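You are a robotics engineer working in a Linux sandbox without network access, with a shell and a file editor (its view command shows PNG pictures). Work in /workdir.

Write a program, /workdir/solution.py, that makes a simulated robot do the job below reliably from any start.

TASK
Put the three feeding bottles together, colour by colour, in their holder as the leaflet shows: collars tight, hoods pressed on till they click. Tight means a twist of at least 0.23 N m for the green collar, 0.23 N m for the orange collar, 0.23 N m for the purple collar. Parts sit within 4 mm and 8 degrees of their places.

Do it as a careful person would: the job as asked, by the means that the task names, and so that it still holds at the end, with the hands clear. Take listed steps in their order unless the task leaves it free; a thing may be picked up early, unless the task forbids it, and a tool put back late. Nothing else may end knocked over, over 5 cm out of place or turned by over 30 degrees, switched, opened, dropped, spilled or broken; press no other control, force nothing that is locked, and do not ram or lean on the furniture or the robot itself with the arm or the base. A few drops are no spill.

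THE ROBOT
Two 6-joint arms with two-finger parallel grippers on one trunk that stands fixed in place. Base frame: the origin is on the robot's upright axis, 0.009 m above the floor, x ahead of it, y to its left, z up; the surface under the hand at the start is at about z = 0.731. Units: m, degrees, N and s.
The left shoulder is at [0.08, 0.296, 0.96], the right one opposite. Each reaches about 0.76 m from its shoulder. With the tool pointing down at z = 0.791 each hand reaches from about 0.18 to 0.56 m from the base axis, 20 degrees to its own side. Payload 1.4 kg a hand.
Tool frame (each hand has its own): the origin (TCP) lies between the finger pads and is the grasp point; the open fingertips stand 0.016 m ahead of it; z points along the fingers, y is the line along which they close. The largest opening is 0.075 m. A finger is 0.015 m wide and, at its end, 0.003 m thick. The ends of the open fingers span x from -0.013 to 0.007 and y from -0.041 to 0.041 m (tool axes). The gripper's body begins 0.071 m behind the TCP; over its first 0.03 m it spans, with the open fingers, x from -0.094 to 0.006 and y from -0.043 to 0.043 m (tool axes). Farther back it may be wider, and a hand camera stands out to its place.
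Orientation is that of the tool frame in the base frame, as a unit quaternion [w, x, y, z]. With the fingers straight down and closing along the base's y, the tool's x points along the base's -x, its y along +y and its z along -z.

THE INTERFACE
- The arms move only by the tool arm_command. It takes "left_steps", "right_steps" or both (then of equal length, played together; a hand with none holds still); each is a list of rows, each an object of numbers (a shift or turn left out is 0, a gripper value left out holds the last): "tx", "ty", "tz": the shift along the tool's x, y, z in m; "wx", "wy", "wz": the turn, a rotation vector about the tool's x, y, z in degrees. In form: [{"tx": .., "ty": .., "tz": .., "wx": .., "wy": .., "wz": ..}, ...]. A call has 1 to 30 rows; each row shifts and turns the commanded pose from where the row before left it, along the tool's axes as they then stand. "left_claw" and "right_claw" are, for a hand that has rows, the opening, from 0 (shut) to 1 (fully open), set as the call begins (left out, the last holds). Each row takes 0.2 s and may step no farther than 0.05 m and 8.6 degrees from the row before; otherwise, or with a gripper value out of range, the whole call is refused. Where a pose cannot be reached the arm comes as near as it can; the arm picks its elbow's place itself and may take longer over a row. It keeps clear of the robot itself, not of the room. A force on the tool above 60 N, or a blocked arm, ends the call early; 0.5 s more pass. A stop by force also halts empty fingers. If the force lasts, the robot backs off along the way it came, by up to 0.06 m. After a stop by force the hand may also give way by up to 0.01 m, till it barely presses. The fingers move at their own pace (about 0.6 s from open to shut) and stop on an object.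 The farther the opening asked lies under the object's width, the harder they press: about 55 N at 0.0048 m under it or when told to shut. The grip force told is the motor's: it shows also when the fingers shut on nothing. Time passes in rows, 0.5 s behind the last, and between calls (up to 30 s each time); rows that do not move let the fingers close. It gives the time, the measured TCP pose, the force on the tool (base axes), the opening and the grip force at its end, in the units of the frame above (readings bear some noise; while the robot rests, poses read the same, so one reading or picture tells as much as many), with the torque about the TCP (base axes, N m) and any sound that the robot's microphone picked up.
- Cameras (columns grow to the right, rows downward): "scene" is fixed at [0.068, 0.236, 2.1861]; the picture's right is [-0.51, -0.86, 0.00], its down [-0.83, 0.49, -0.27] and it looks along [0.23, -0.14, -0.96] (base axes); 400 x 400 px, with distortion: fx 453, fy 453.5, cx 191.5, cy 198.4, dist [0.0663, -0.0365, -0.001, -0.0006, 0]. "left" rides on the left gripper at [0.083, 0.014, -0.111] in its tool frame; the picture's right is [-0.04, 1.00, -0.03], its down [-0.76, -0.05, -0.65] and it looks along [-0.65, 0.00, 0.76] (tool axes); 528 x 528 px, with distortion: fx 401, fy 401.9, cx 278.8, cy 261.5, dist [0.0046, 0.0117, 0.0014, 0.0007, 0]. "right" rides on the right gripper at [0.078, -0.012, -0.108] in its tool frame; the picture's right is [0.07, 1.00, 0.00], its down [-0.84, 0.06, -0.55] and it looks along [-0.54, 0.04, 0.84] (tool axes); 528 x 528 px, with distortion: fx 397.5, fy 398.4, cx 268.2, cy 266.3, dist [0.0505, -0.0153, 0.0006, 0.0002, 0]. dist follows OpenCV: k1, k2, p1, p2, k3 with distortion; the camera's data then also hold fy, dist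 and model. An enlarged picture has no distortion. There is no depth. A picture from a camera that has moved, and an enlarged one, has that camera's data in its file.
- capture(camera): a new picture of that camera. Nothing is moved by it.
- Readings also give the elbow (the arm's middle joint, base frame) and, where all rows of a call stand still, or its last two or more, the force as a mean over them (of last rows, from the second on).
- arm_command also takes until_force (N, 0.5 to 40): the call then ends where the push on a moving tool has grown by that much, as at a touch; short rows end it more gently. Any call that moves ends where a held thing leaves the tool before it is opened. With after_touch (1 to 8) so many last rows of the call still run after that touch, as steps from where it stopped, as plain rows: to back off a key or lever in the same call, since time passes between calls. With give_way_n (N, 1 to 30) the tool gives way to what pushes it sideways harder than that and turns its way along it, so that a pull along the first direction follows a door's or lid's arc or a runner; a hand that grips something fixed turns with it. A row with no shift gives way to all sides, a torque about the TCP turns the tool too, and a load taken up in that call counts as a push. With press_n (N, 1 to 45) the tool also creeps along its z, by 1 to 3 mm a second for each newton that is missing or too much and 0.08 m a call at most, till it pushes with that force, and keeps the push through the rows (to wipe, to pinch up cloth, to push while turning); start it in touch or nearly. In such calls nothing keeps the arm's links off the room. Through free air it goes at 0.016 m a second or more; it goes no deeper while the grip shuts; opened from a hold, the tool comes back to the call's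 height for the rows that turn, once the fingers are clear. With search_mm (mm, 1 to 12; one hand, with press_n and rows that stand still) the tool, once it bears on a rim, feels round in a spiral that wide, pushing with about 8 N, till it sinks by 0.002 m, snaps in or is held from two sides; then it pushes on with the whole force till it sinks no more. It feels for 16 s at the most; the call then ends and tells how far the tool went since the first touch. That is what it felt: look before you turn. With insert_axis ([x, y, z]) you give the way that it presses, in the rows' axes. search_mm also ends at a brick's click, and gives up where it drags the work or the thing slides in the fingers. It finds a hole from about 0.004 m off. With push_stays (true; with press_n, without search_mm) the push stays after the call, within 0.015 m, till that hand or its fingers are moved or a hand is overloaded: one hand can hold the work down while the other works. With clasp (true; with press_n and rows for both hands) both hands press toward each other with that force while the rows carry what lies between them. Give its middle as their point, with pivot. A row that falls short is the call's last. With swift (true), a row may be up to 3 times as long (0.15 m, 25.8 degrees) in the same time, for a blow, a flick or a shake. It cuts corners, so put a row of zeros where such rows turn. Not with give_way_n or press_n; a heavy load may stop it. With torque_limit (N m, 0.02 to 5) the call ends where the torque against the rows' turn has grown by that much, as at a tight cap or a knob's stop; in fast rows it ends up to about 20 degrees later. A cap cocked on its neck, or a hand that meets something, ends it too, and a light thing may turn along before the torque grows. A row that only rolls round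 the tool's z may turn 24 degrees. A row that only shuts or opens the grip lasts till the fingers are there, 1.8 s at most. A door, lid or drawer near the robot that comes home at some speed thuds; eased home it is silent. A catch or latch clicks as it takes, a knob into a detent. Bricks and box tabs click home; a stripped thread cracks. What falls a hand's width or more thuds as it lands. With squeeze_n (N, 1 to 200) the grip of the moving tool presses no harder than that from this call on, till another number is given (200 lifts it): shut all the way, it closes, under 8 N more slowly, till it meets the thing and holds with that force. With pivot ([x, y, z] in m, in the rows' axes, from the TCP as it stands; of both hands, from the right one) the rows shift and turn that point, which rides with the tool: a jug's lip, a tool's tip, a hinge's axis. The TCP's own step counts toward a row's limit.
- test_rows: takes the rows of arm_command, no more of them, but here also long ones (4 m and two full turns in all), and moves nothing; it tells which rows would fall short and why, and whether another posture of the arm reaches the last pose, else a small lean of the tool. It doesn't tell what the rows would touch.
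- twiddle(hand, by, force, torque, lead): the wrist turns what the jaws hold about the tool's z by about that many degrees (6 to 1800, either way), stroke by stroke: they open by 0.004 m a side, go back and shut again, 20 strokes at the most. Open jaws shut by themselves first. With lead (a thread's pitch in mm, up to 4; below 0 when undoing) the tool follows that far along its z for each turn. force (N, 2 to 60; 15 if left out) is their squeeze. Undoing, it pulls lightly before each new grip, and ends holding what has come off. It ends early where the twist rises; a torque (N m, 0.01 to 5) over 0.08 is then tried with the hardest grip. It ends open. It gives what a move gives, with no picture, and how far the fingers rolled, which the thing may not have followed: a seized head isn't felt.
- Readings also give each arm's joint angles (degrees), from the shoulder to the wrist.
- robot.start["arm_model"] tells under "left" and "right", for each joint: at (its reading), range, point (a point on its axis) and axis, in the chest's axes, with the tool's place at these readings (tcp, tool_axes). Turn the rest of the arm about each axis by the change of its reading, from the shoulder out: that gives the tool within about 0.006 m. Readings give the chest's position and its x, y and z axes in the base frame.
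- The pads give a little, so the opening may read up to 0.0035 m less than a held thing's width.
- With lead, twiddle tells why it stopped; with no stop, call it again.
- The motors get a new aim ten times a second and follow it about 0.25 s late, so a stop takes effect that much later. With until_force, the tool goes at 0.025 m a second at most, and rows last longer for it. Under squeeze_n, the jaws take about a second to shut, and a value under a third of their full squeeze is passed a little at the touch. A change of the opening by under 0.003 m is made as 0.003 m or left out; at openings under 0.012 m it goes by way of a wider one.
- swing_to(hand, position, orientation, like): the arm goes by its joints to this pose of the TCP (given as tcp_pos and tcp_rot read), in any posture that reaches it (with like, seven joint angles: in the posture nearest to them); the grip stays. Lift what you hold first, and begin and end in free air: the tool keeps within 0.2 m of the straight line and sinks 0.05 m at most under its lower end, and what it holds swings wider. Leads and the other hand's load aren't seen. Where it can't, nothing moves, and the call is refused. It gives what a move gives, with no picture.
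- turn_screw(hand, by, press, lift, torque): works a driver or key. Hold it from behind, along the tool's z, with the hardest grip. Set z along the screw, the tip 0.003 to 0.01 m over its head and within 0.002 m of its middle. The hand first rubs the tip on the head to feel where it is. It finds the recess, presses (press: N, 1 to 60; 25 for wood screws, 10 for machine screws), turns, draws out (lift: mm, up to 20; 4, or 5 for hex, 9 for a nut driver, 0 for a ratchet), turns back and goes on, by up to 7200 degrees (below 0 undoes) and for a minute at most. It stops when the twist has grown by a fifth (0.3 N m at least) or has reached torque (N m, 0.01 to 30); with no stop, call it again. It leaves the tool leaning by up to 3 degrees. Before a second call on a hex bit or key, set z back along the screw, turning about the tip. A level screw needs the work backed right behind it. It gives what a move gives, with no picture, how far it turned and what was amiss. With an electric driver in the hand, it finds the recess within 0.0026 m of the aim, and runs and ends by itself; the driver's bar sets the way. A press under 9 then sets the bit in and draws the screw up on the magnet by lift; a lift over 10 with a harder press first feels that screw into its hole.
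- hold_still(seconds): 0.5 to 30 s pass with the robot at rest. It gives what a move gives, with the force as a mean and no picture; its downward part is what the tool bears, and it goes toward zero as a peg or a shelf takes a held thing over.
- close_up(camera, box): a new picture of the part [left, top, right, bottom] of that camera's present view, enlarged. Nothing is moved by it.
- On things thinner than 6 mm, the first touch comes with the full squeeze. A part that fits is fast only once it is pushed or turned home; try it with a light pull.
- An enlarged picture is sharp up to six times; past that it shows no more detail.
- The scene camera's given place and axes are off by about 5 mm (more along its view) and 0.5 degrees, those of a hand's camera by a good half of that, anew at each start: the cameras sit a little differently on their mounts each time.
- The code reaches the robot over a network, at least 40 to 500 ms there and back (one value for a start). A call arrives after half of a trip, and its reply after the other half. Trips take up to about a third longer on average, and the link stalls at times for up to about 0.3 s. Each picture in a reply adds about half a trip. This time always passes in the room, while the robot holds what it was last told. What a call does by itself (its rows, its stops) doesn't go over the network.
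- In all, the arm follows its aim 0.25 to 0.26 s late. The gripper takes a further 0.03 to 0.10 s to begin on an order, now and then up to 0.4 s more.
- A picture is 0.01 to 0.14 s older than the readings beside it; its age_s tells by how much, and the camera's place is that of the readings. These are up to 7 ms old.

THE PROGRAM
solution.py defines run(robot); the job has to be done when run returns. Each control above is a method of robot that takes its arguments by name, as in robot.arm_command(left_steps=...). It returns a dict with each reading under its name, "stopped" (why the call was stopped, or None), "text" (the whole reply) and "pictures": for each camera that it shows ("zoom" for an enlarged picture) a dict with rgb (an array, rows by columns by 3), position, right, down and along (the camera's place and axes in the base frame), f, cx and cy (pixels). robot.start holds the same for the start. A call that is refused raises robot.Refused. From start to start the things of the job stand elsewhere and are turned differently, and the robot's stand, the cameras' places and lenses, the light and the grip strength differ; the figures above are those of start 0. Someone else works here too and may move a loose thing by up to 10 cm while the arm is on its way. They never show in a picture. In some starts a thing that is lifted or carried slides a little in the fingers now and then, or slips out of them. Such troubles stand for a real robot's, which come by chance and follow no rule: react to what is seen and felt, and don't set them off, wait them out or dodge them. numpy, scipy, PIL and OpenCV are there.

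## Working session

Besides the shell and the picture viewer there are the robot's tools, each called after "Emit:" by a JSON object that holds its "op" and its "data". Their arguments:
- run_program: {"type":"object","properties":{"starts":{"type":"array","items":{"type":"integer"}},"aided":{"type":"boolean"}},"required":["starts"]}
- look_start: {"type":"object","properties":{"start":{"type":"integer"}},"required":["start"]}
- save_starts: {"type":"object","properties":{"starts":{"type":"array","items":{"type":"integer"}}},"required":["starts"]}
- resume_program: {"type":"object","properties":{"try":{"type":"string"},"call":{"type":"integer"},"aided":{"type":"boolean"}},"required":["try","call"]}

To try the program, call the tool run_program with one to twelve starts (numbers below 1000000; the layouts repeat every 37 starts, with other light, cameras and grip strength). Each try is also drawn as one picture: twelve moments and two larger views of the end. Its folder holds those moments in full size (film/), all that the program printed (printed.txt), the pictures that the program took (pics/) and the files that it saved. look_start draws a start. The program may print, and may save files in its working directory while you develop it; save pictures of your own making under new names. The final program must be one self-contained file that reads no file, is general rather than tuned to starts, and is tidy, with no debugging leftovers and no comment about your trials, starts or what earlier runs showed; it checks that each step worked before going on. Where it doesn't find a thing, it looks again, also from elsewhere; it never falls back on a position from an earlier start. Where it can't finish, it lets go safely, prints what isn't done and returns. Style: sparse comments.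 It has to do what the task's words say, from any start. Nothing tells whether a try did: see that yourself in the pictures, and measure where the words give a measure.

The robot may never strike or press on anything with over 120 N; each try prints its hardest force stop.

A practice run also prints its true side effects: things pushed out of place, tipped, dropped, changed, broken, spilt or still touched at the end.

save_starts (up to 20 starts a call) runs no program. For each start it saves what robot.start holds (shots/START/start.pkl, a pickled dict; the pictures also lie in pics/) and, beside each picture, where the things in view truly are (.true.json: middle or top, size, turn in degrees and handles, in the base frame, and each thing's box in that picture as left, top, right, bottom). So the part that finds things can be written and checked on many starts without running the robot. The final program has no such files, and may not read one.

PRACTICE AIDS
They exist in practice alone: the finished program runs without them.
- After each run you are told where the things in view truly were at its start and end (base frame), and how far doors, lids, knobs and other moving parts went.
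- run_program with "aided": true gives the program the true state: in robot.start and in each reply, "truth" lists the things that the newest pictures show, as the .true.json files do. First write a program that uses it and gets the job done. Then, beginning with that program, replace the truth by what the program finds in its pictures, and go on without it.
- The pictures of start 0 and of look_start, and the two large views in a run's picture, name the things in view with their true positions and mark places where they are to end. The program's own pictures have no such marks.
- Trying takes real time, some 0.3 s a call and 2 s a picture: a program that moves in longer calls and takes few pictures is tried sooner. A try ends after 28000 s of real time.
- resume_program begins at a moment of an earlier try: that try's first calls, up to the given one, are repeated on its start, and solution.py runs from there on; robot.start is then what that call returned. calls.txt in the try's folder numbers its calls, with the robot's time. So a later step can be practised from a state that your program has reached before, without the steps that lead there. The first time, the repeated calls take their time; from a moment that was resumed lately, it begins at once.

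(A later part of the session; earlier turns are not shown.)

View /workdir/tmp/a.png

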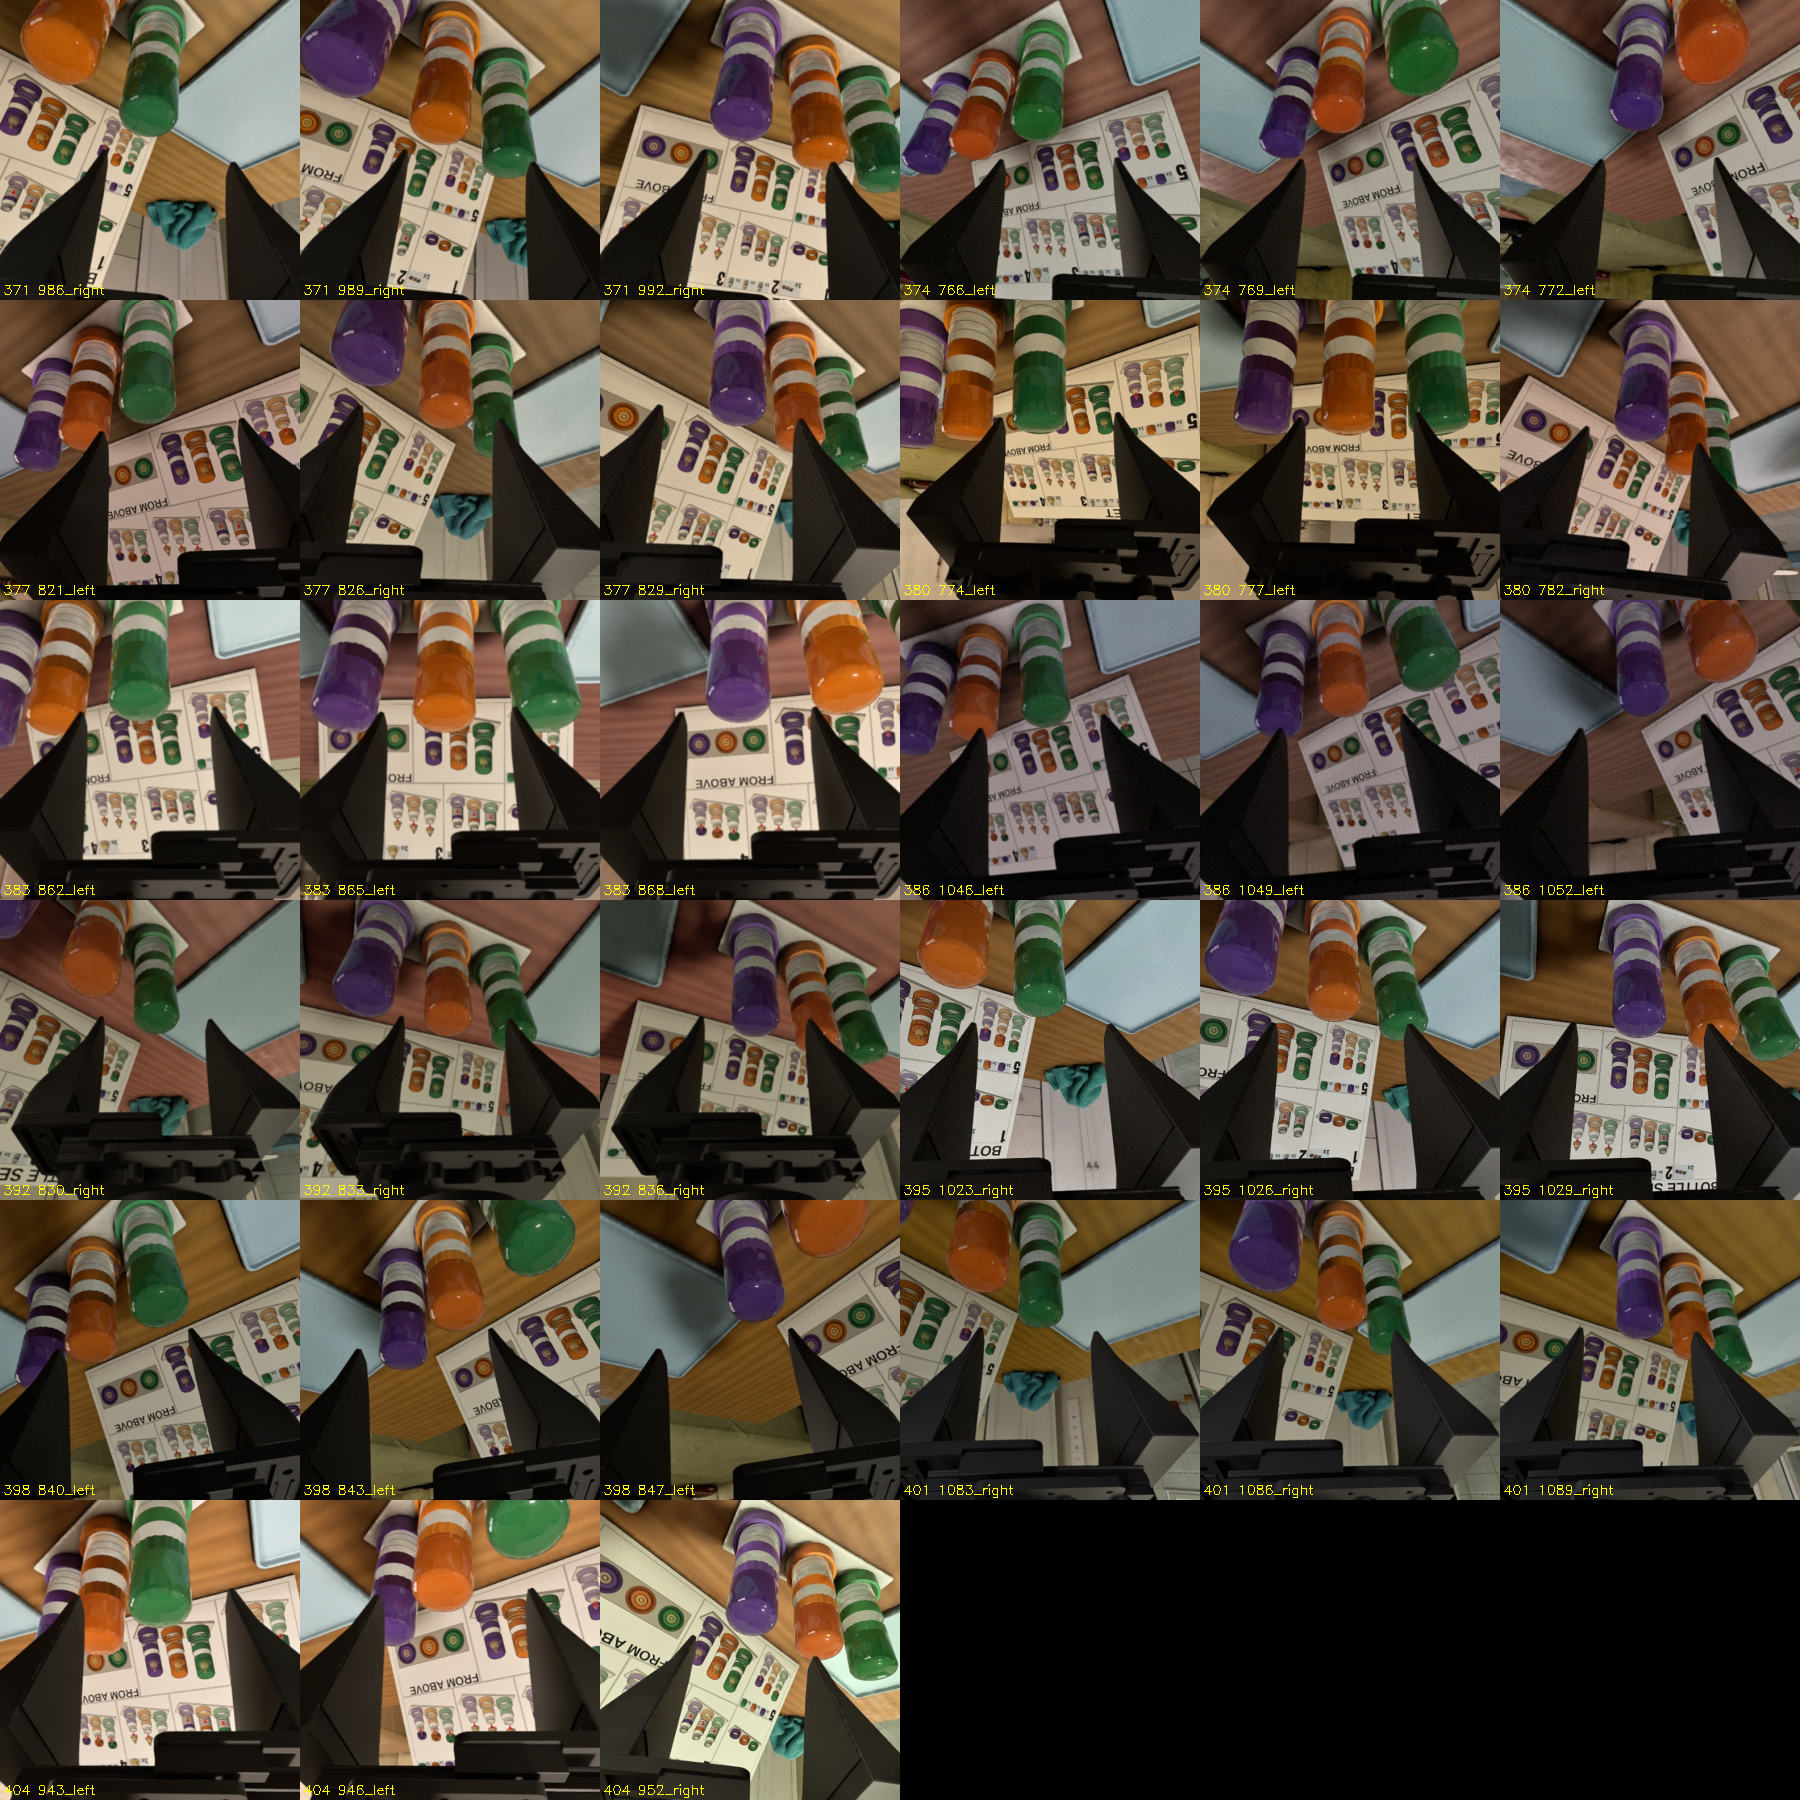

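```bash
cd /workdir && sed -n 788,1340p solution.py
```

```text
# ---------------------------------------------------------------- moving an arm

OPEN = 0.075
PAD = np.array([0.0, 0.0, 0.008])
STIFFNESS = np.array([80.0, 80, 80, 10, 10, 10])
SHAKE = np.array([0.7, 0.75, -1.2, 1.1, -1.1, -1.1]) * DEG
FADE = np.linspace(2.7, 1.4, 9)
SPARE = np.array([20, 5, 13, 1.5, 2.5, 2.5]) * DEG


class Arm:
    """Drives one arm along joint paths and keeps track of where it is aimed."""

    def __init__(self, robot, name):
        self.robot, self.name, self.side = robot, name, 1 if name == "left" else -1
        start = robot.start
        points = start["arm_model"][name]["point"]
        self.base = np.r_[points[0][:2], points[1][2]] + start["chest position"]
        self.note(start)
        self.cal = Calibration(self.base, inv(self.tcp(self.read)) @ camera_pose(start["pictures"][name]))
        self.aim, self.sent = self.read, self.tcp(self.read)
        self.droop, self.play = np.array([0, 0.1, 0.1, 0.1, 0, 0]) * DEG, np.zeros(6)
        self.partner, self.load, self.clicked = None, None, False

    def tcp(self, q):
        return chain(self.base, q)[0]

    def note(self, reply):
        w, x, y, z = reply[self.name + "_tcp_rot"]
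        R = Rotation.from_quat([x, y, z, w]).as_matrix()
        self.read = inverse(self.base, pose(reply[self.name + "_tcp_pos"], R))
        self.opening, self.moment = reply[self.name + "_gripper_width"], np.array(reply[self.name + "_moment"])
        return reply

    @property
    def tool(self):
        return self.cal.tool(self.read + self.play)

    def aim_for(self, T, force=np.zeros(3), at=np.zeros(3)):
        """The joint aim at which the soft arm truly has the pose T while it exerts a force at a point."""
        q = self.cal.joints(T) - self.play
        wrench = np.r_[force, np.cross(at - T[:3, 3], force)]
        return q - self.droop + jacobian(self.base, q + self.cal.offsets(q)).T @ wrench / STIFFNESS

    def pressing(self, T, force, most=0.21):
        """The aim for pressing down with the pads at T: as hard as asked, or as the soft joints allow."""
        at = T[:3, 3]
        lever = (at - chain(self.base, self.cal.joints(T))[1][3]) * [1, 1, 0]
        way = unit(lever) * np.clip(3 * (np.linalg.norm(lever) - 0.04), 0, 0.14) - UP
        give = np.linalg.norm((self.tcp(self.aim_for(T, force * way, at)) - self.tcp(self.aim_for(T)))[:3, 3])
        return self.aim_for(T, force * way * min(1, most / give), apply(T, PAD))

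    def ramp(self, q, rows):
        return [self.aim + (q - self.aim) * (i + 1) / rows for i in range(rows)]

    def rows(self, path):
        """Rows for a path, rounded as the robot takes them, and the pose that they end in."""
        T, steps = self.sent, []
        for q in path:
            D = inv(T) @ self.tcp(q)
            steps.append(np.r_[D[:3, 3].round(4), (rotvec(D[:3, :3]) / DEG).round(2)])
            T = T @ pose(steps[-1][:3], rot(steps[-1][3:] * DEG))
        long = (np.linalg.norm(np.reshape(steps, (-1, 2, 3)), axis=2) > [0.049, 8.5]).any()
        rows = [dict(zip(("tx", "ty", "tz", "wx", "wy", "wz"), map(float, s))) for s in steps]
        return {self.name + "_steps": rows}, {"swift": True} if long else {}, T

    def allowed(self, path):
        picks = np.unique(np.linspace(0, len(path) - 1, 30).round().astype(int))
        return "fall short" not in self.robot.test_rows(**self.rows([path[i] for i in picks])[0])["text"]

    def follow(self, path, opening=None, **options):
        if opening is not None:
            options[self.name + "_claw"] = float(np.clip(opening / OPEN, 0, 1))
        path = np.clip(path, LOW - SPARE, HIGH + SPARE)
        for i in range(0, len(path), 30):
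            rows, pace, end = self.rows(path[i:i + 30])
            try:
                reply = self.partner.note(self.note(self.robot.arm_command(**rows, **pace, **options)))
            except self.robot.Refused as refusal:
                raise Trouble(f"a move was refused ({refusal})") from None
            self.aim, self.sent = path[i:i + 30][-1], end
            sounds = " ".join(line for line in reply["text"].split("\n") if line.startswith("heard"))
            self.clicked |= "snap" in sounds or "click" in sounds
            if reply["stopped"] or "out of reach" in reply["text"]:
                self.anchor()
                self.partner.anchor()
                if self.load and "left the tool" in reply["text"]:
                    raise Trouble(f"the {self.load.thing} slipped out of the {self.name} hand")
                raise Trouble(f"the {self.name} arm was stopped ({reply['stopped'] or 'out of reach'})")
        return reply

    def anchor(self):
        """Makes the aim known again by setting it to where the arm is."""
        self.aim, self.sent = self.read, self.tcp(self.read)
        x, y, z, w = Rotation.from_matrix(self.sent[:3, :3]).as_quat()
        with suppress(self.robot.Refused):
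            self.note(self.robot.swing_to(hand=self.name, position=self.sent[:3, 3].tolist(), orientation=[w, x, y, z]))

    def eased(self, a, b):
        """A joint path from a to b that starts and ends gently."""
        shift, turn = np.linalg.norm(np.split(jacobian(self.base, (a + b) / 2) @ (b - a), 2), axis=1)
        n = int(max(shift / 0.03, turn / (5.3 * DEG), np.abs(b - a).max() / (8 * DEG))) + 2
        return [a + (b - a) * (1 - np.cos(np.pi * i / n)) / 2 for i in range(1, n + 1)]

    def travel(self, path, **options):
        self.play = self.play * np.exp(-(np.linalg.norm(path[-1] - self.aim) / (60 * DEG)) ** 2)
        self.follow(path, **options)

    def friction(self, q):
        """About how far each joint's aim must lead before the joint follows."""
        return SHAKE + np.eye(6)[1] * abs(gravity_torque(self.base, q)[1]) * 0.09 * DEG

    def shaken(self, path):
        """Wiggles each joint along the path and fades out at its end, so that friction doesn't hold it aside."""
        size, sizes = self.friction(path[-1]), np.r_[[2.5] * len(path), FADE, 0]
        return [q + size * k * (-1) ** i for i, (q, k) in enumerate(zip(path + path[-1:] * 10, sizes))]

    def glide(self, T, step=0.004, **options):
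        """Goes straight and exactly to the true pose T."""
        A = self.cal.tool(self.aim + self.droop + self.play)
        way, w = T[:3, 3] - A[:3, 3], rotvec(T[:3, :3] @ A[:3, :3].T)
        n = min(int(max(np.linalg.norm(way) / step, np.linalg.norm(w) / (2 * DEG))) + 1, 20)
        self.follow(self.shaken([self.aim_for(pose(A[:3, 3] + way * i / n, rot(w * i / n) @ A[:3, :3]))
                                 for i in range(1, n + 1)]), **options)

    def settle(self, T, tolerance=0.0012, tries=14, point=PAD, weights=np.diag([1, 1, 0.6])):
        """Comes to rest at T, unless the hand lands on something, and learns how far the joints droop."""
        droop, heights = self.droop, []
        for i in range(tries):
            error = apply(self.tool, point) - apply(T, point)
            heights.append(error[2])
            if np.linalg.norm(weights @ error) < tolerance * (0.85 + 0.15 * i):
                break
            if i > 2 and min(heights[-4:]) > 0.002 and np.ptp(heights[-4:]) < 0.0008:
                self.droop = droop
                return self.relax()
            self.glide(T)
            self.droop = np.clip(0.7 * self.droop + 0.3 * (self.read - self.aim), -0.4 * DEG, 0.5 * DEG)

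    def stoop(self, T, point, height):
        """Comes lightly down on T by the shoulder alone, while friction holds the other joints where they settled.

        Gives how far a point in the tool frame stays above its goal."""
        q, shoulder, goal = self.cal.joints(T), np.eye(6)[1] * DEG, apply(T, point)
        way = apply(self.cal.tool(q - shoulder), point) - apply(self.cal.tool(q), point)
        above = self.cal.tool(q - shoulder * height / way[2])
        self.glide(above)
        self.settle(above, 0.001, 10, point, np.eye(3) - np.outer(way / way[2] - 0.15 * UP, UP))
        was = apply(self.tool, point)
        for i, beyond in enumerate((-0.002, 0.0005, 0.001) + (0.0015,) * 5):
            now = apply(self.tool, point)
            left, skids, was = now[2] - goal[2], flat(now, was) > 0.0008 + was[2] - now[2], now
            spare = (1.65 * self.friction(q) - self.aim + self.read)[1] / DEG
            if left < (0.001 if i < 3 else 0.002) or spare < 0.1 or skids and i > 2:
                break
            path = self.ramp(self.aim + shoulder * min((left + beyond) / way[2], spare + 0.2), int(left / 0.003) + 2)
            self.follow(path + path[-1:])
        return apply(self.tool, point)[2] - goal[2]

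    def relax(self):
        self.follow(self.ramp(self.read - self.droop, 3))

    def jaws(self, opening, squeeze=200):
        self.follow([self.aim] * 2, opening, squeeze_n=squeeze)


# ---------------------------------------------------------------- keeping clear

FINGER_BALLS = np.array([(4, 13, 3), (-4, 13, 3), (4, 0, 6), (-15, 0, 6), (2, -18, 11), (-15, -18, 11),
                         (-33, -18, 11), (0, -36, 17), (-25, -36, 17), (-50, -36, 15), (-3, -55, 23),
                         (-30, -55, 23), (-58, -55, 23), (-85, -58, 22)]) / 1000
BODY_BALLS = np.array([(x, y, -85, 21) for x in (-10, -44, -78) for y in (-32, 0, 32)]
                      + [(-44, 0, -120, 36), (-44, 0, -166, 45), (15, 0, -118, 12), (38, 0, -118, 14),
                         (60, 0, -118, 16), (88, 0, -115, 25)]) / 1000


def hand_balls(opening):
    x, z, thick = FINGER_BALLS.T
    return np.vstack([np.c_[x, side * (opening + thick) / 2, z, thick / 2] for side in (1, -1)] + [BODY_BALLS])


def arm_balls(base, q):
    """Balls round the forearm and wrist for one or many postures."""
    yaw, (upper, fore, wrist) = q[..., 0], np.moveaxis(np.cumsum((q - ZERO)[..., 1:4], -1), -1, 0)

    def link(x, z, pitch):
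        r = x * np.cos(pitch) + z * np.sin(pitch)
        return np.stack([r * np.cos(yaw), r * np.sin(yaw), z * np.cos(pitch) - x * np.sin(pitch), 0 * r], -1)

    elbow = np.r_[base, 0.045] + link(LINKS[1, 0], 0, 0 * yaw) + link(0, LINKS[2, 2], upper)
    reach = link(LINKS[3, 0], LINKS[3, 2], fore)
    return np.stack([elbow + reach * k / 4 for k in range(5)] + [elbow + reach + link(0.06, -0.074, wrist)], -2)


def leaflet_gap(world, X):
    """How far points are from the space behind the holder in which the leaflet stands."""
    if world.bench is None:
        return 1.0
    ahead, aside, up = np.moveaxis(apply(inv(world.bench), X), -1, 0)
    return np.max([(0.13 + 0.5 * up - ahead) * 0.9, np.abs(aside) - 0.25, up - 0.28], 0)


def gaps(world, balls, ignore=()):
    """How far each ball (x, y, z, radius) is from the trays, the things and the leaflet."""
    X, s = balls[..., :3], world.scale
    gap = X[..., 2] - world.height(TRAY) - np.where(balls[..., 3] > 0.006, 0.012, -0.008)
    for t in world.things:
        if t not in ignore:
            x = apply(inv(t.T), X)
            rz = np.stack([np.hypot(x[..., 0], x[..., 1]), x[..., 2]], -1)
            gap = np.minimum(gap, box_gap(rz, [-1, 0], [t.shape.radius * s, t.shape.height * s]))
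    return np.minimum(gap, leaflet_gap(world, X)) - balls[..., 3]


# ---------------------------------------------------------------- looking and getting about

# Bearing, distance and turn of the looks that cover an arm's side of the table.
OUTLOOK = ((0, 0.3, 0), (-40, 0.38, 0), (-5, 0.45, 0), (-10, 0.2, 0), (-45, 0.55, 0), (30, 0.27, 0), (-40, 0.22, 0),
           (15, 0.5, 0), (5, 0.22, 60), (-20, 0.6, 0), (0, 0.42, 45), (-30, 0.45, -45), (25, 0.42, -45),
           (-25, 0.3, 45), (40, 0.45, 0))


class Load:
    """A thing in a hand, and its pose T in the tool frame."""

    def __init__(self, thing, T):
        self.thing, self.T = thing, T


class Cell:
    """The two arms in their surroundings."""

    def __init__(self, robot):
        self.robot, self.world = robot, World()
        self.arms = self.left, self.right = Arm(robot, "left"), Arm(robot, "right")
        self.left.partner, self.right.partner = self.right, self.left
        self.troubles, self.dice = 0, np.random.default_rng(0)
        self.parts = {kind: [Thing(kind, "cream" if kind == "nipple" else c) for c in COLOURS]
                      for kind in ("ring",) + KINDS}
        self.stacks = [[ring] for ring in self.parts["ring"]]

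    def whim(self, count=None):
        """A random extra cost, so that a step that has failed is tried in another way."""
        return 2 * max(self.troubles - 1, 0) * self.dice.random(count)

    def balls(self, arm, T, opening, load=None):
        own = hand_balls(opening)
        if load:
            shape, s = load.thing.shape, self.world.scale
            rim = [(shape.radius * np.cos(a), shape.radius * np.sin(a), z) for a in np.arange(8) * np.pi / 4
                   for z in (0, shape.height / 2)] + [(0, 0, 0)]
            own = np.vstack([own, np.c_[apply(load.T, np.array(rim) * s), np.full(len(rim), 0.002)]])
        X = own[:, :3] @ np.swapaxes(T[..., :3, :3], -1, -2) + T[..., None, :3, 3]
        hand = np.concatenate([X, np.broadcast_to(own[:, 3:], X.shape[:-1] + (1,))], -1)
        return np.concatenate([hand, arm_balls(arm.base, inverse(arm.base, T))], -2)

    def clearance(self, arm, T, opening=OPEN, ignore=(), load=None):
        """The room round the arm; that to the beam under the shoulders counts as the robot reckons it."""
        q = np.median(arm.cal.joints(T).reshape(-1, 6), 0)
        reckoned = self.balls(arm, T @ inv(arm.cal.tool(q)) @ arm.tcp(q), opening, load)
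        return np.minimum(gaps(self.world, self.balls(arm, T, opening, load), ignore),
                          box_gap(reckoned[..., :3], *BEAM) - reckoned[..., 3]).min(-1)

    def routes(self, arm, goal):
        """Joint paths to a posture, the direct one first, then over higher and nearer ways."""
        def lifted(q, up, back):
            for share in (1, 0.7, 0.4, 0.2):
                T = arm.tcp(q)
                T[:3, 3] += share * (UP * up - back * np.r_[np.cos(q[0]), np.sin(q[0]), 0])
                via = inverse(arm.base, T)
                if slack(via) > -12 * DEG:
                    return np.clip(via, LOW, HIGH)
            return q

        yield arm.eased(arm.aim, goal)
        for up, back in ((0.04, 0), (0.08, 0.01), (0.12, 0.03), (0.1, 0.1), (0.18, 0.08), (0.24, 0.14)):
            stops = [arm.aim, lifted(arm.aim, up, back), lifted(goal, up, back), goal]
            yield [q for a, b in zip(stops, stops[1:]) for q in arm.eased(a, b)]

    def go(self, arm, T, opening=None):
        """Takes the tool through free air to the true pose T."""
        rated = []
        for path in self.routes(arm, arm.cal.joints(T) - arm.droop):
            poses = np.array([arm.cal.tool(q) for q in path])
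            gap = self.clearance(arm, poses, max(opening or 0, arm.opening), load=arm.load)
            ends = [gap[i] - 0.003 + 0.15 * np.linalg.norm(poses[:, :2, 3] - poses[i, :2, 3], axis=1) for i in (0, -1)]
            spare = (gap - np.minimum(np.minimum(*ends), 0.03)).min()
            if spare >= 0 and arm.allowed(path):
                return arm.travel(path, opening=opening)
            if spare < 0 < gap[2:].min(initial=1):
                rated.append((spare, path))
        for _, path in sorted(rated, key=lambda r: -r[0]):
            if arm.allowed(path):
                return arm.travel(path, opening=opening)
        raise Trouble(f"no free way for the {arm.name} arm")

    def park(self, arm):
        heading = arm.side * 35 * DEG
        T = pose(arm.base + rot(UP * heading) @ [0.24, 0, 0.06], attitude(heading, 10 * DEG))
        if np.linalg.norm(arm.tool[:3, 3] - T[:3, 3]) > 0.05:
            self.go(arm, T)

    def snap(self, arm):
        view = View(self.world, arm.cal, self.robot.capture(camera=arm.name)["pictures"][arm.name], arm.opening,
                    arm.load)
        if arm.opening > 0.07 and len(arm.cal.tips) < 12:
            arm.cal.note_fingertips(*view.picture.fingertips(arm.cal.given_mount, arm.opening))
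        return view

    def look(self, arm, reach=10):
        world, view = self.world, self.snap(arm)
        world.register(view, reach)
        if world.surveyed:
            seen = {t.place for t in view.matches}
            groups = [[t for t in world.things if t.place is place]
                      for place in dict.fromkeys(t.place for t in view.missed) if place not in seen]
            if sum(world.recapture(view, group) for group in groups):
                world.register(view, reach)
            del world.views[world.surveyed:-24]
        arm.read, arm.play = view.read, view.play.x
        return view

    def viewpoint(self, arm, point, distance, turn=0, tilt=15, roll=0):
        """A tool pose whose camera shows the point, as near to the wished distance and attitude as can be."""
        bearing = np.arctan2(*(point - arm.base)[1::-1])
        wishes = np.array([(d, a, b, c) for d in (1, 0.85, 0.7, 1.25, 1.6) for a in range(-90, 91, 15)
                           for b in range(-15, 51, 5) for c in {roll, roll / 2, 0}])
        mount = arm.cal.mount
        sight = mount[:3, :3] @ unit(np.array([0, -0.3, 1]))
        T = np.array([pose(point, attitude(bearing + a * DEG, b * DEG, c * DEG))
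                      @ pose(-mount[:3, 3] - sight * d * distance) for d, a, b, c in wishes])
        low = (self.balls(arm, T, OPEN) @ [0, 0, 1, -1]).min(-1) - self.world.height(TRAY)
        ok = (slack(arm.cal.joints(T)) > 2 * DEG) & (self.clearance(arm, T, load=arm.load) > 0.035)
        far = np.hypot(T[:, 0, 3], T[:, 1, 3]) > 0.5
        ok &= low > (np.where(far, 0.31, 0.2) if self.world.bench is None else 0.15)
        if not ok.any():
            raise Trouble(f"the {arm.name} camera can't be brought to look there")
        cost = (((wishes - [1, turn, tilt, roll]) / [0.15, 30, 15, 40]) ** 2).sum(1)
        return T[np.argmin(np.where(ok, cost, np.inf))]

    def visit(self, arm, *wish, **more):
        try:
            self.go(arm, self.viewpoint(arm, *wish, **more), None if arm.load else OPEN)
        except Trouble as trouble:
            return False
        return True

    def lost(self, things):
        return [t for t in things if t not in self.world.things]

    def sightings(self, view, things):
        found = []
        for thing in {str(t): t for t in things}.values():
            level = HOLDER if thing.kind == "ring" else TRAY
            found += [(thing, view, match, level) for match in self.world.sweep(view, thing, thing.colour, level)]
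        return found

    def adopt(self, sightings, things):
        """Enters the likeliest sighting of each lost thing into the map."""
        world = self.world
        spots = [v.standing(t.shape, apply(m.T, t.shape.middle), level)[:3, 3] for t, v, m, level in sightings]
        support = [match.quality + 0.04 * min(3, sum(str(t) == str(like) and flat(p, spot) < 0.02 and m.quality > 0.58
                                                     for (t, _, m, _), p in zip(sightings, spots)))
                   for (like, _, match, _), spot in zip(sightings, spots)]
        used = []
        for i in np.argsort(support)[::-1]:
            like, view, match, level = sightings[i]
            thing = next((t for t in self.lost(things) if str(t) == str(like)), None)
            apart = all(flat(t.p, spots[i]) > 0.8 * (t.shape.radius + like.shape.radius) for t in world.things)
            if thing and apart and support[i] > 0.73 and self.within_reach(spots[i]) and not view.explains(like, match):
                world.put(thing, pose(spots[i]), level, 1.0)
                view.matches[thing] = match
                used.append(i)
        sightings[:] = [s for i, s in enumerate(sightings) if i not in used]
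        world.adjust(3, 5)
        return bool(used)

    def unseen(self, views, centre, spread):
        """The place about a centre of which the views have shown least."""
        offsets = np.mgrid[-3:3:25j, -3:3:25j].reshape(2, -1).T
        grid = np.c_[centre[:2] + offsets * spread, np.full(len(offsets), self.world.height(TRAY) + 0.02)]
        chance = np.exp(-0.5 * (offsets ** 2).sum(1)) * self.within_reach(grid)
        for view in views:
            chance *= np.where(view.shows(grid), 0.2, 1)
        return grid[np.argmax(gaussian_filter(chance.reshape(25, 25), 0.15 / spread, mode="constant"))]

    def within_reach(self, points):
        near = np.min([np.linalg.norm((points - arm.base)[..., :2], axis=-1) for arm in self.arms], 0) < 0.72
        return near & (points[..., 0] > 0.12) & (leaflet_gap(self.world, points) > -0.04)

    def outlook(self, arm, things, views):
        """Where to look next, and from which side: all over the arm's side, and beside the like of what is missing."""
        for i, (bearing, far, turn) in enumerate(OUTLOOK):
            point = arm.base + rot(UP * bearing * arm.side * DEG) @ [far, 0, 0]
            yield np.r_[point[:2], self.world.height(TRAY)], turn
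            for kind in sorted({t.kind for t in self.lost(things)}) * (i % 2):
                fellows = [t.p for t in self.world.things if t.kind == kind]
                if fellows and self.lost(self.parts[kind]):
                    yield self.unseen(views, np.mean(fellows, 0), 0.08), 30 * (i % 3 - 1)

    def scan(self, arm, things):
        """Looks about till each of the things has been seen from two places."""
        world, views, sightings = self.world, [], []
        for point, turn in self.outlook(arm, things, views):
            unsure = [t for t in things if sum(t in v.matches for v in views) < 2]
            if not self.lost(things):
                if not unsure:
                    return
                point, turn = unsure[0].middle, 30 * (len(views) % 3 - 1)
            if not self.visit(arm, point, 0.45 if self.lost(things) else 0.35, turn, 0):
                continue
            views.append(self.look(arm, 16 if any(v.matches for v in world.views if v.cal is arm.cal) else 40))
            for thing in world.things:
                if sum((thing in v.missed) - (thing in v.matches) for v in world.views) >= 0:
                    world.forget(thing)
            sightings += self.sightings(views[-1], self.lost(things))
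            if self.adopt(sightings, things):
                for view in views:
                    world.register(view, 16)
            if not self.lost(self.parts["ring"]):
                centre = self.parts["ring"][1].p
                world.bench = pose(centre, rot(UP * 0.7 * np.arctan2(centre[1], centre[0])))

    def guess(self, things):
        """Supposes what hasn't been found yet to be among its like, so that the search for it starts there."""
        for thing in self.lost(things):
            fellows = [t.p for t in self.world.things if t.kind == thing.kind]
            if not fellows:
                raise Trouble(f"no {thing.kind} can be found")
            thing.place = Unknown(np.mean(fellows, 0), [1.0] * 3)

    def calibrate(self, arm, things):
        """Looks at known things in very different postures, which brings out the arm's errors."""
        wishes = ((0.3, 45, 20, 0), (0.28, -45, 25, 0), (0.26, 0, 5, -60), (0.28, 0, 10, 60), (0.25, 0, 40, 0))
        for wish, group in zip(wishes, [things] * 3 + [self.parts["ring"]] * 2):
            if self.visit(arm, np.mean([t.middle for t in group], 0), *wish):
                self.look(arm, 16)
        for view in [v for v in self.world.views if v.cal is arm.cal]:
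            self.world.register(view)

    def survey(self):
        world, parts = self.world, self.parts
        for arm in self.arms:
            arm.anchor()
        for arm, things in zip(self.arms, (parts["bottle"] + parts["nipple"], parts["collar"] + parts["hood"])):
            self.park(arm.partner)
            self.scan(arm, parts["ring"] + things)
            self.guess(parts["ring"] + parts["bottle"] + parts["nipple"] + things)
            self.calibrate(arm, things)
        if self.lost(parts["ring"]):
            raise Trouble("the holder can't be found")
        rows = {kind: np.mean([t.p for t in parts[kind]], 0) for kind in KINDS}
        left, right = (np.median([t.p for t in parts[kind]], 0) for kind in ("nipple", "collar"))
        world.bench = pose(parts["ring"][1].p, rot(UP * np.arctan2(right[0] - left[0], left[1] - right[1])))
        self.aisle = (left + right) / 2
        self.tray_places = [(rows["bottle"] + rows["nipple"]) / 2, (rows["collar"] + rows["hood"]) / 2, *rows.values()]
        world.surveyed = len(world.views)

    def sight(self, arm, things):
        """Whether one of the things is seen in its place, from here or else from farther off."""
        if any(t in self.world.views[-1].matches for t in things):
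            return True
        back = arm.tool
        seen = self.visit(arm, things[-1].middle, 0.26) and set(things) & set(self.look(arm).matches)
        if seen:
            self.go(arm, back)
        return bool(seen)

    def viewer(self, point):
        """The free arm that is best placed to look at a point; the other one makes way."""
        arm = min(self.arms, key=lambda a: bool(a.load) + abs(flat(point, a.base) - 0.35))
        self.park(arm.partner)
        return arm

    def likeliest(self, view, thing, T, riders):
        """The best match for a thing near a pose, also if it leans or is upside down."""
        shape, middle = thing.shape, apply(T, thing.shape.middle)
        others = [(rider, view.seen(pose(UP * rise) @ T)) for rider, rise in riders] + view.others()

        def tried(lean, toward):
            guess = view.seen(turned(T, T[:3, :3] @ rot(UP * toward * DEG) @ [lean * DEG, 0, 0], middle))
            match = view.picture.find(shape, thing.colour, guess, 50, others, 0.15)
            return view.picture.fit(shape, thing.colour, match.T, others, 0.15)

        best = tried(0, 0)
        if best.quality < 0.8 and thing.kind != "ring":
            leans = [(lean, a) for lean, step in ((18, 60), (38, 45), (180, 360)) for a in range(0, 360, step)]
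            rival = max((tried(*lean) for lean in leans), key=lambda m: m.quality * min(1, m.shown / 0.5))
            best = rival if rival.quality > best.quality + 0.12 else best
        return best

    def examine(self, arm, thing, T, riders):
        """Checks a sighting from close by and enters the thing into the map if it holds."""
        world, shape, sights = self.world, thing.shape, []
        for turn, tilt in ((-40, 10), (40, 10), (0, 35), (0, -5)):
            if len(sights) == 2 or not self.visit(arm, apply(T, shape.middle), 0.24, turn, tilt):
                continue
            view = self.look(arm)
            match = self.likeliest(view, thing, T, riders)
            if match.quality > 0.55 and match.shown > 0.25:
                sights.append((view, match))
                T = view.placed(match.T)
            elif match.shown > 0.6 and match.quality < 0.4 and not sights:
                break
        if len(sights) < 2:
            return False
        twin = all(m.quality < 0.65 and v.explains(thing, m, 0.7) for v, m in sights)
        axis = unit(sum(v.placed(m.T)[:3, 2] * m.shown for v, m in sights))
        world.put(thing, pose(T[:3, 3], np.eye(3) if axis[2] > np.cos(5 * DEG) else rot(swing(UP, axis))), None, 0.02)
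        for view, match in sights:
            own = view.placed(match.T)[:3, :3]
            match.X = match.X @ (thing.R.T @ rot(swing(own[:, 2], thing.R[:, 2])) @ own).T
            view.matches[thing] = match
        world.adjust(3, 5)
        twin |= any(np.linalg.norm(t.middle - thing.middle) < 0.02 for t in world.things
                    if t is not thing and (t.colour == thing.colour or t.kind in ("hood", "bottle", CLOSED)))
        aloft = thing.middle[2] - shape.depth(thing.R) - world.height(TRAY)
        propped = any(flat(t.middle, thing.middle) < 0.065 for t in world.things if t is not thing)
        if twin or max(m.miss for _, m in sights) > 2 or not -0.015 < aloft < (0.16 if propped else 0.015):
            world.forget(thing)
            return False
        level = min((TRAY, TABLE, HOLDER), key=lambda z: abs(world.height(z) - thing.p[2]))
        if thing.R[2, 2] == 1 and abs(world.height(level) - thing.p[2]) < 0.003:
            thing.level = level
        return True

    def hunt(self, thing, riders=()):
        """Searches for a thing that has been moved or has fallen, outward from where it last was."""
        world, last = self.world, np.r_[thing.middle[:2], self.world.height(TRAY) + 0.03]
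        if thing.level == HOLDER and self.examine(self.viewer(last), thing, thing.T, riders):
            return
        fallen = [rot(UP * a * DEG) @ rot([0, thing.lying * DEG, 0]) for a in range(0, 360, 30)] + [rot([0, np.pi, 0])]
        level, postures = (HOLDER, [[np.eye(3)]]) if thing.kind == "ring" else (TRAY, [[np.eye(3)], fallen])
        views = []
        for i in range(16):
            point = self.unseen(views, last, 0.03 + 0.01 * i) if i else last
            arm = self.viewer(point)
            if not self.visit(arm, point, 0.36, (0, 50, -50)[i % 3], -10 * (i % 4 > 0)):
                continue
            view = self.look(arm)
            views.append(view)
            for attitudes in postures:
                for key in (thing.colour, None):
                    matches = world.sweep(view, thing, key, level, attitudes, riders)
                    poses = [view.placed(match.T) for match in sorted(matches, key=lambda m: -m.quality)]
                    if any(self.examine(arm, thing, T, riders) for T in poses[:2] if self.within_reach(T[:3, 3])):
                        return
        raise Trouble(f"the {thing} can't be found")


# ---------------------------------------------------------------- handling

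# Where and how hard a part is gripped, the height of its seat, the way down to it, and how proud it may stand there.
```

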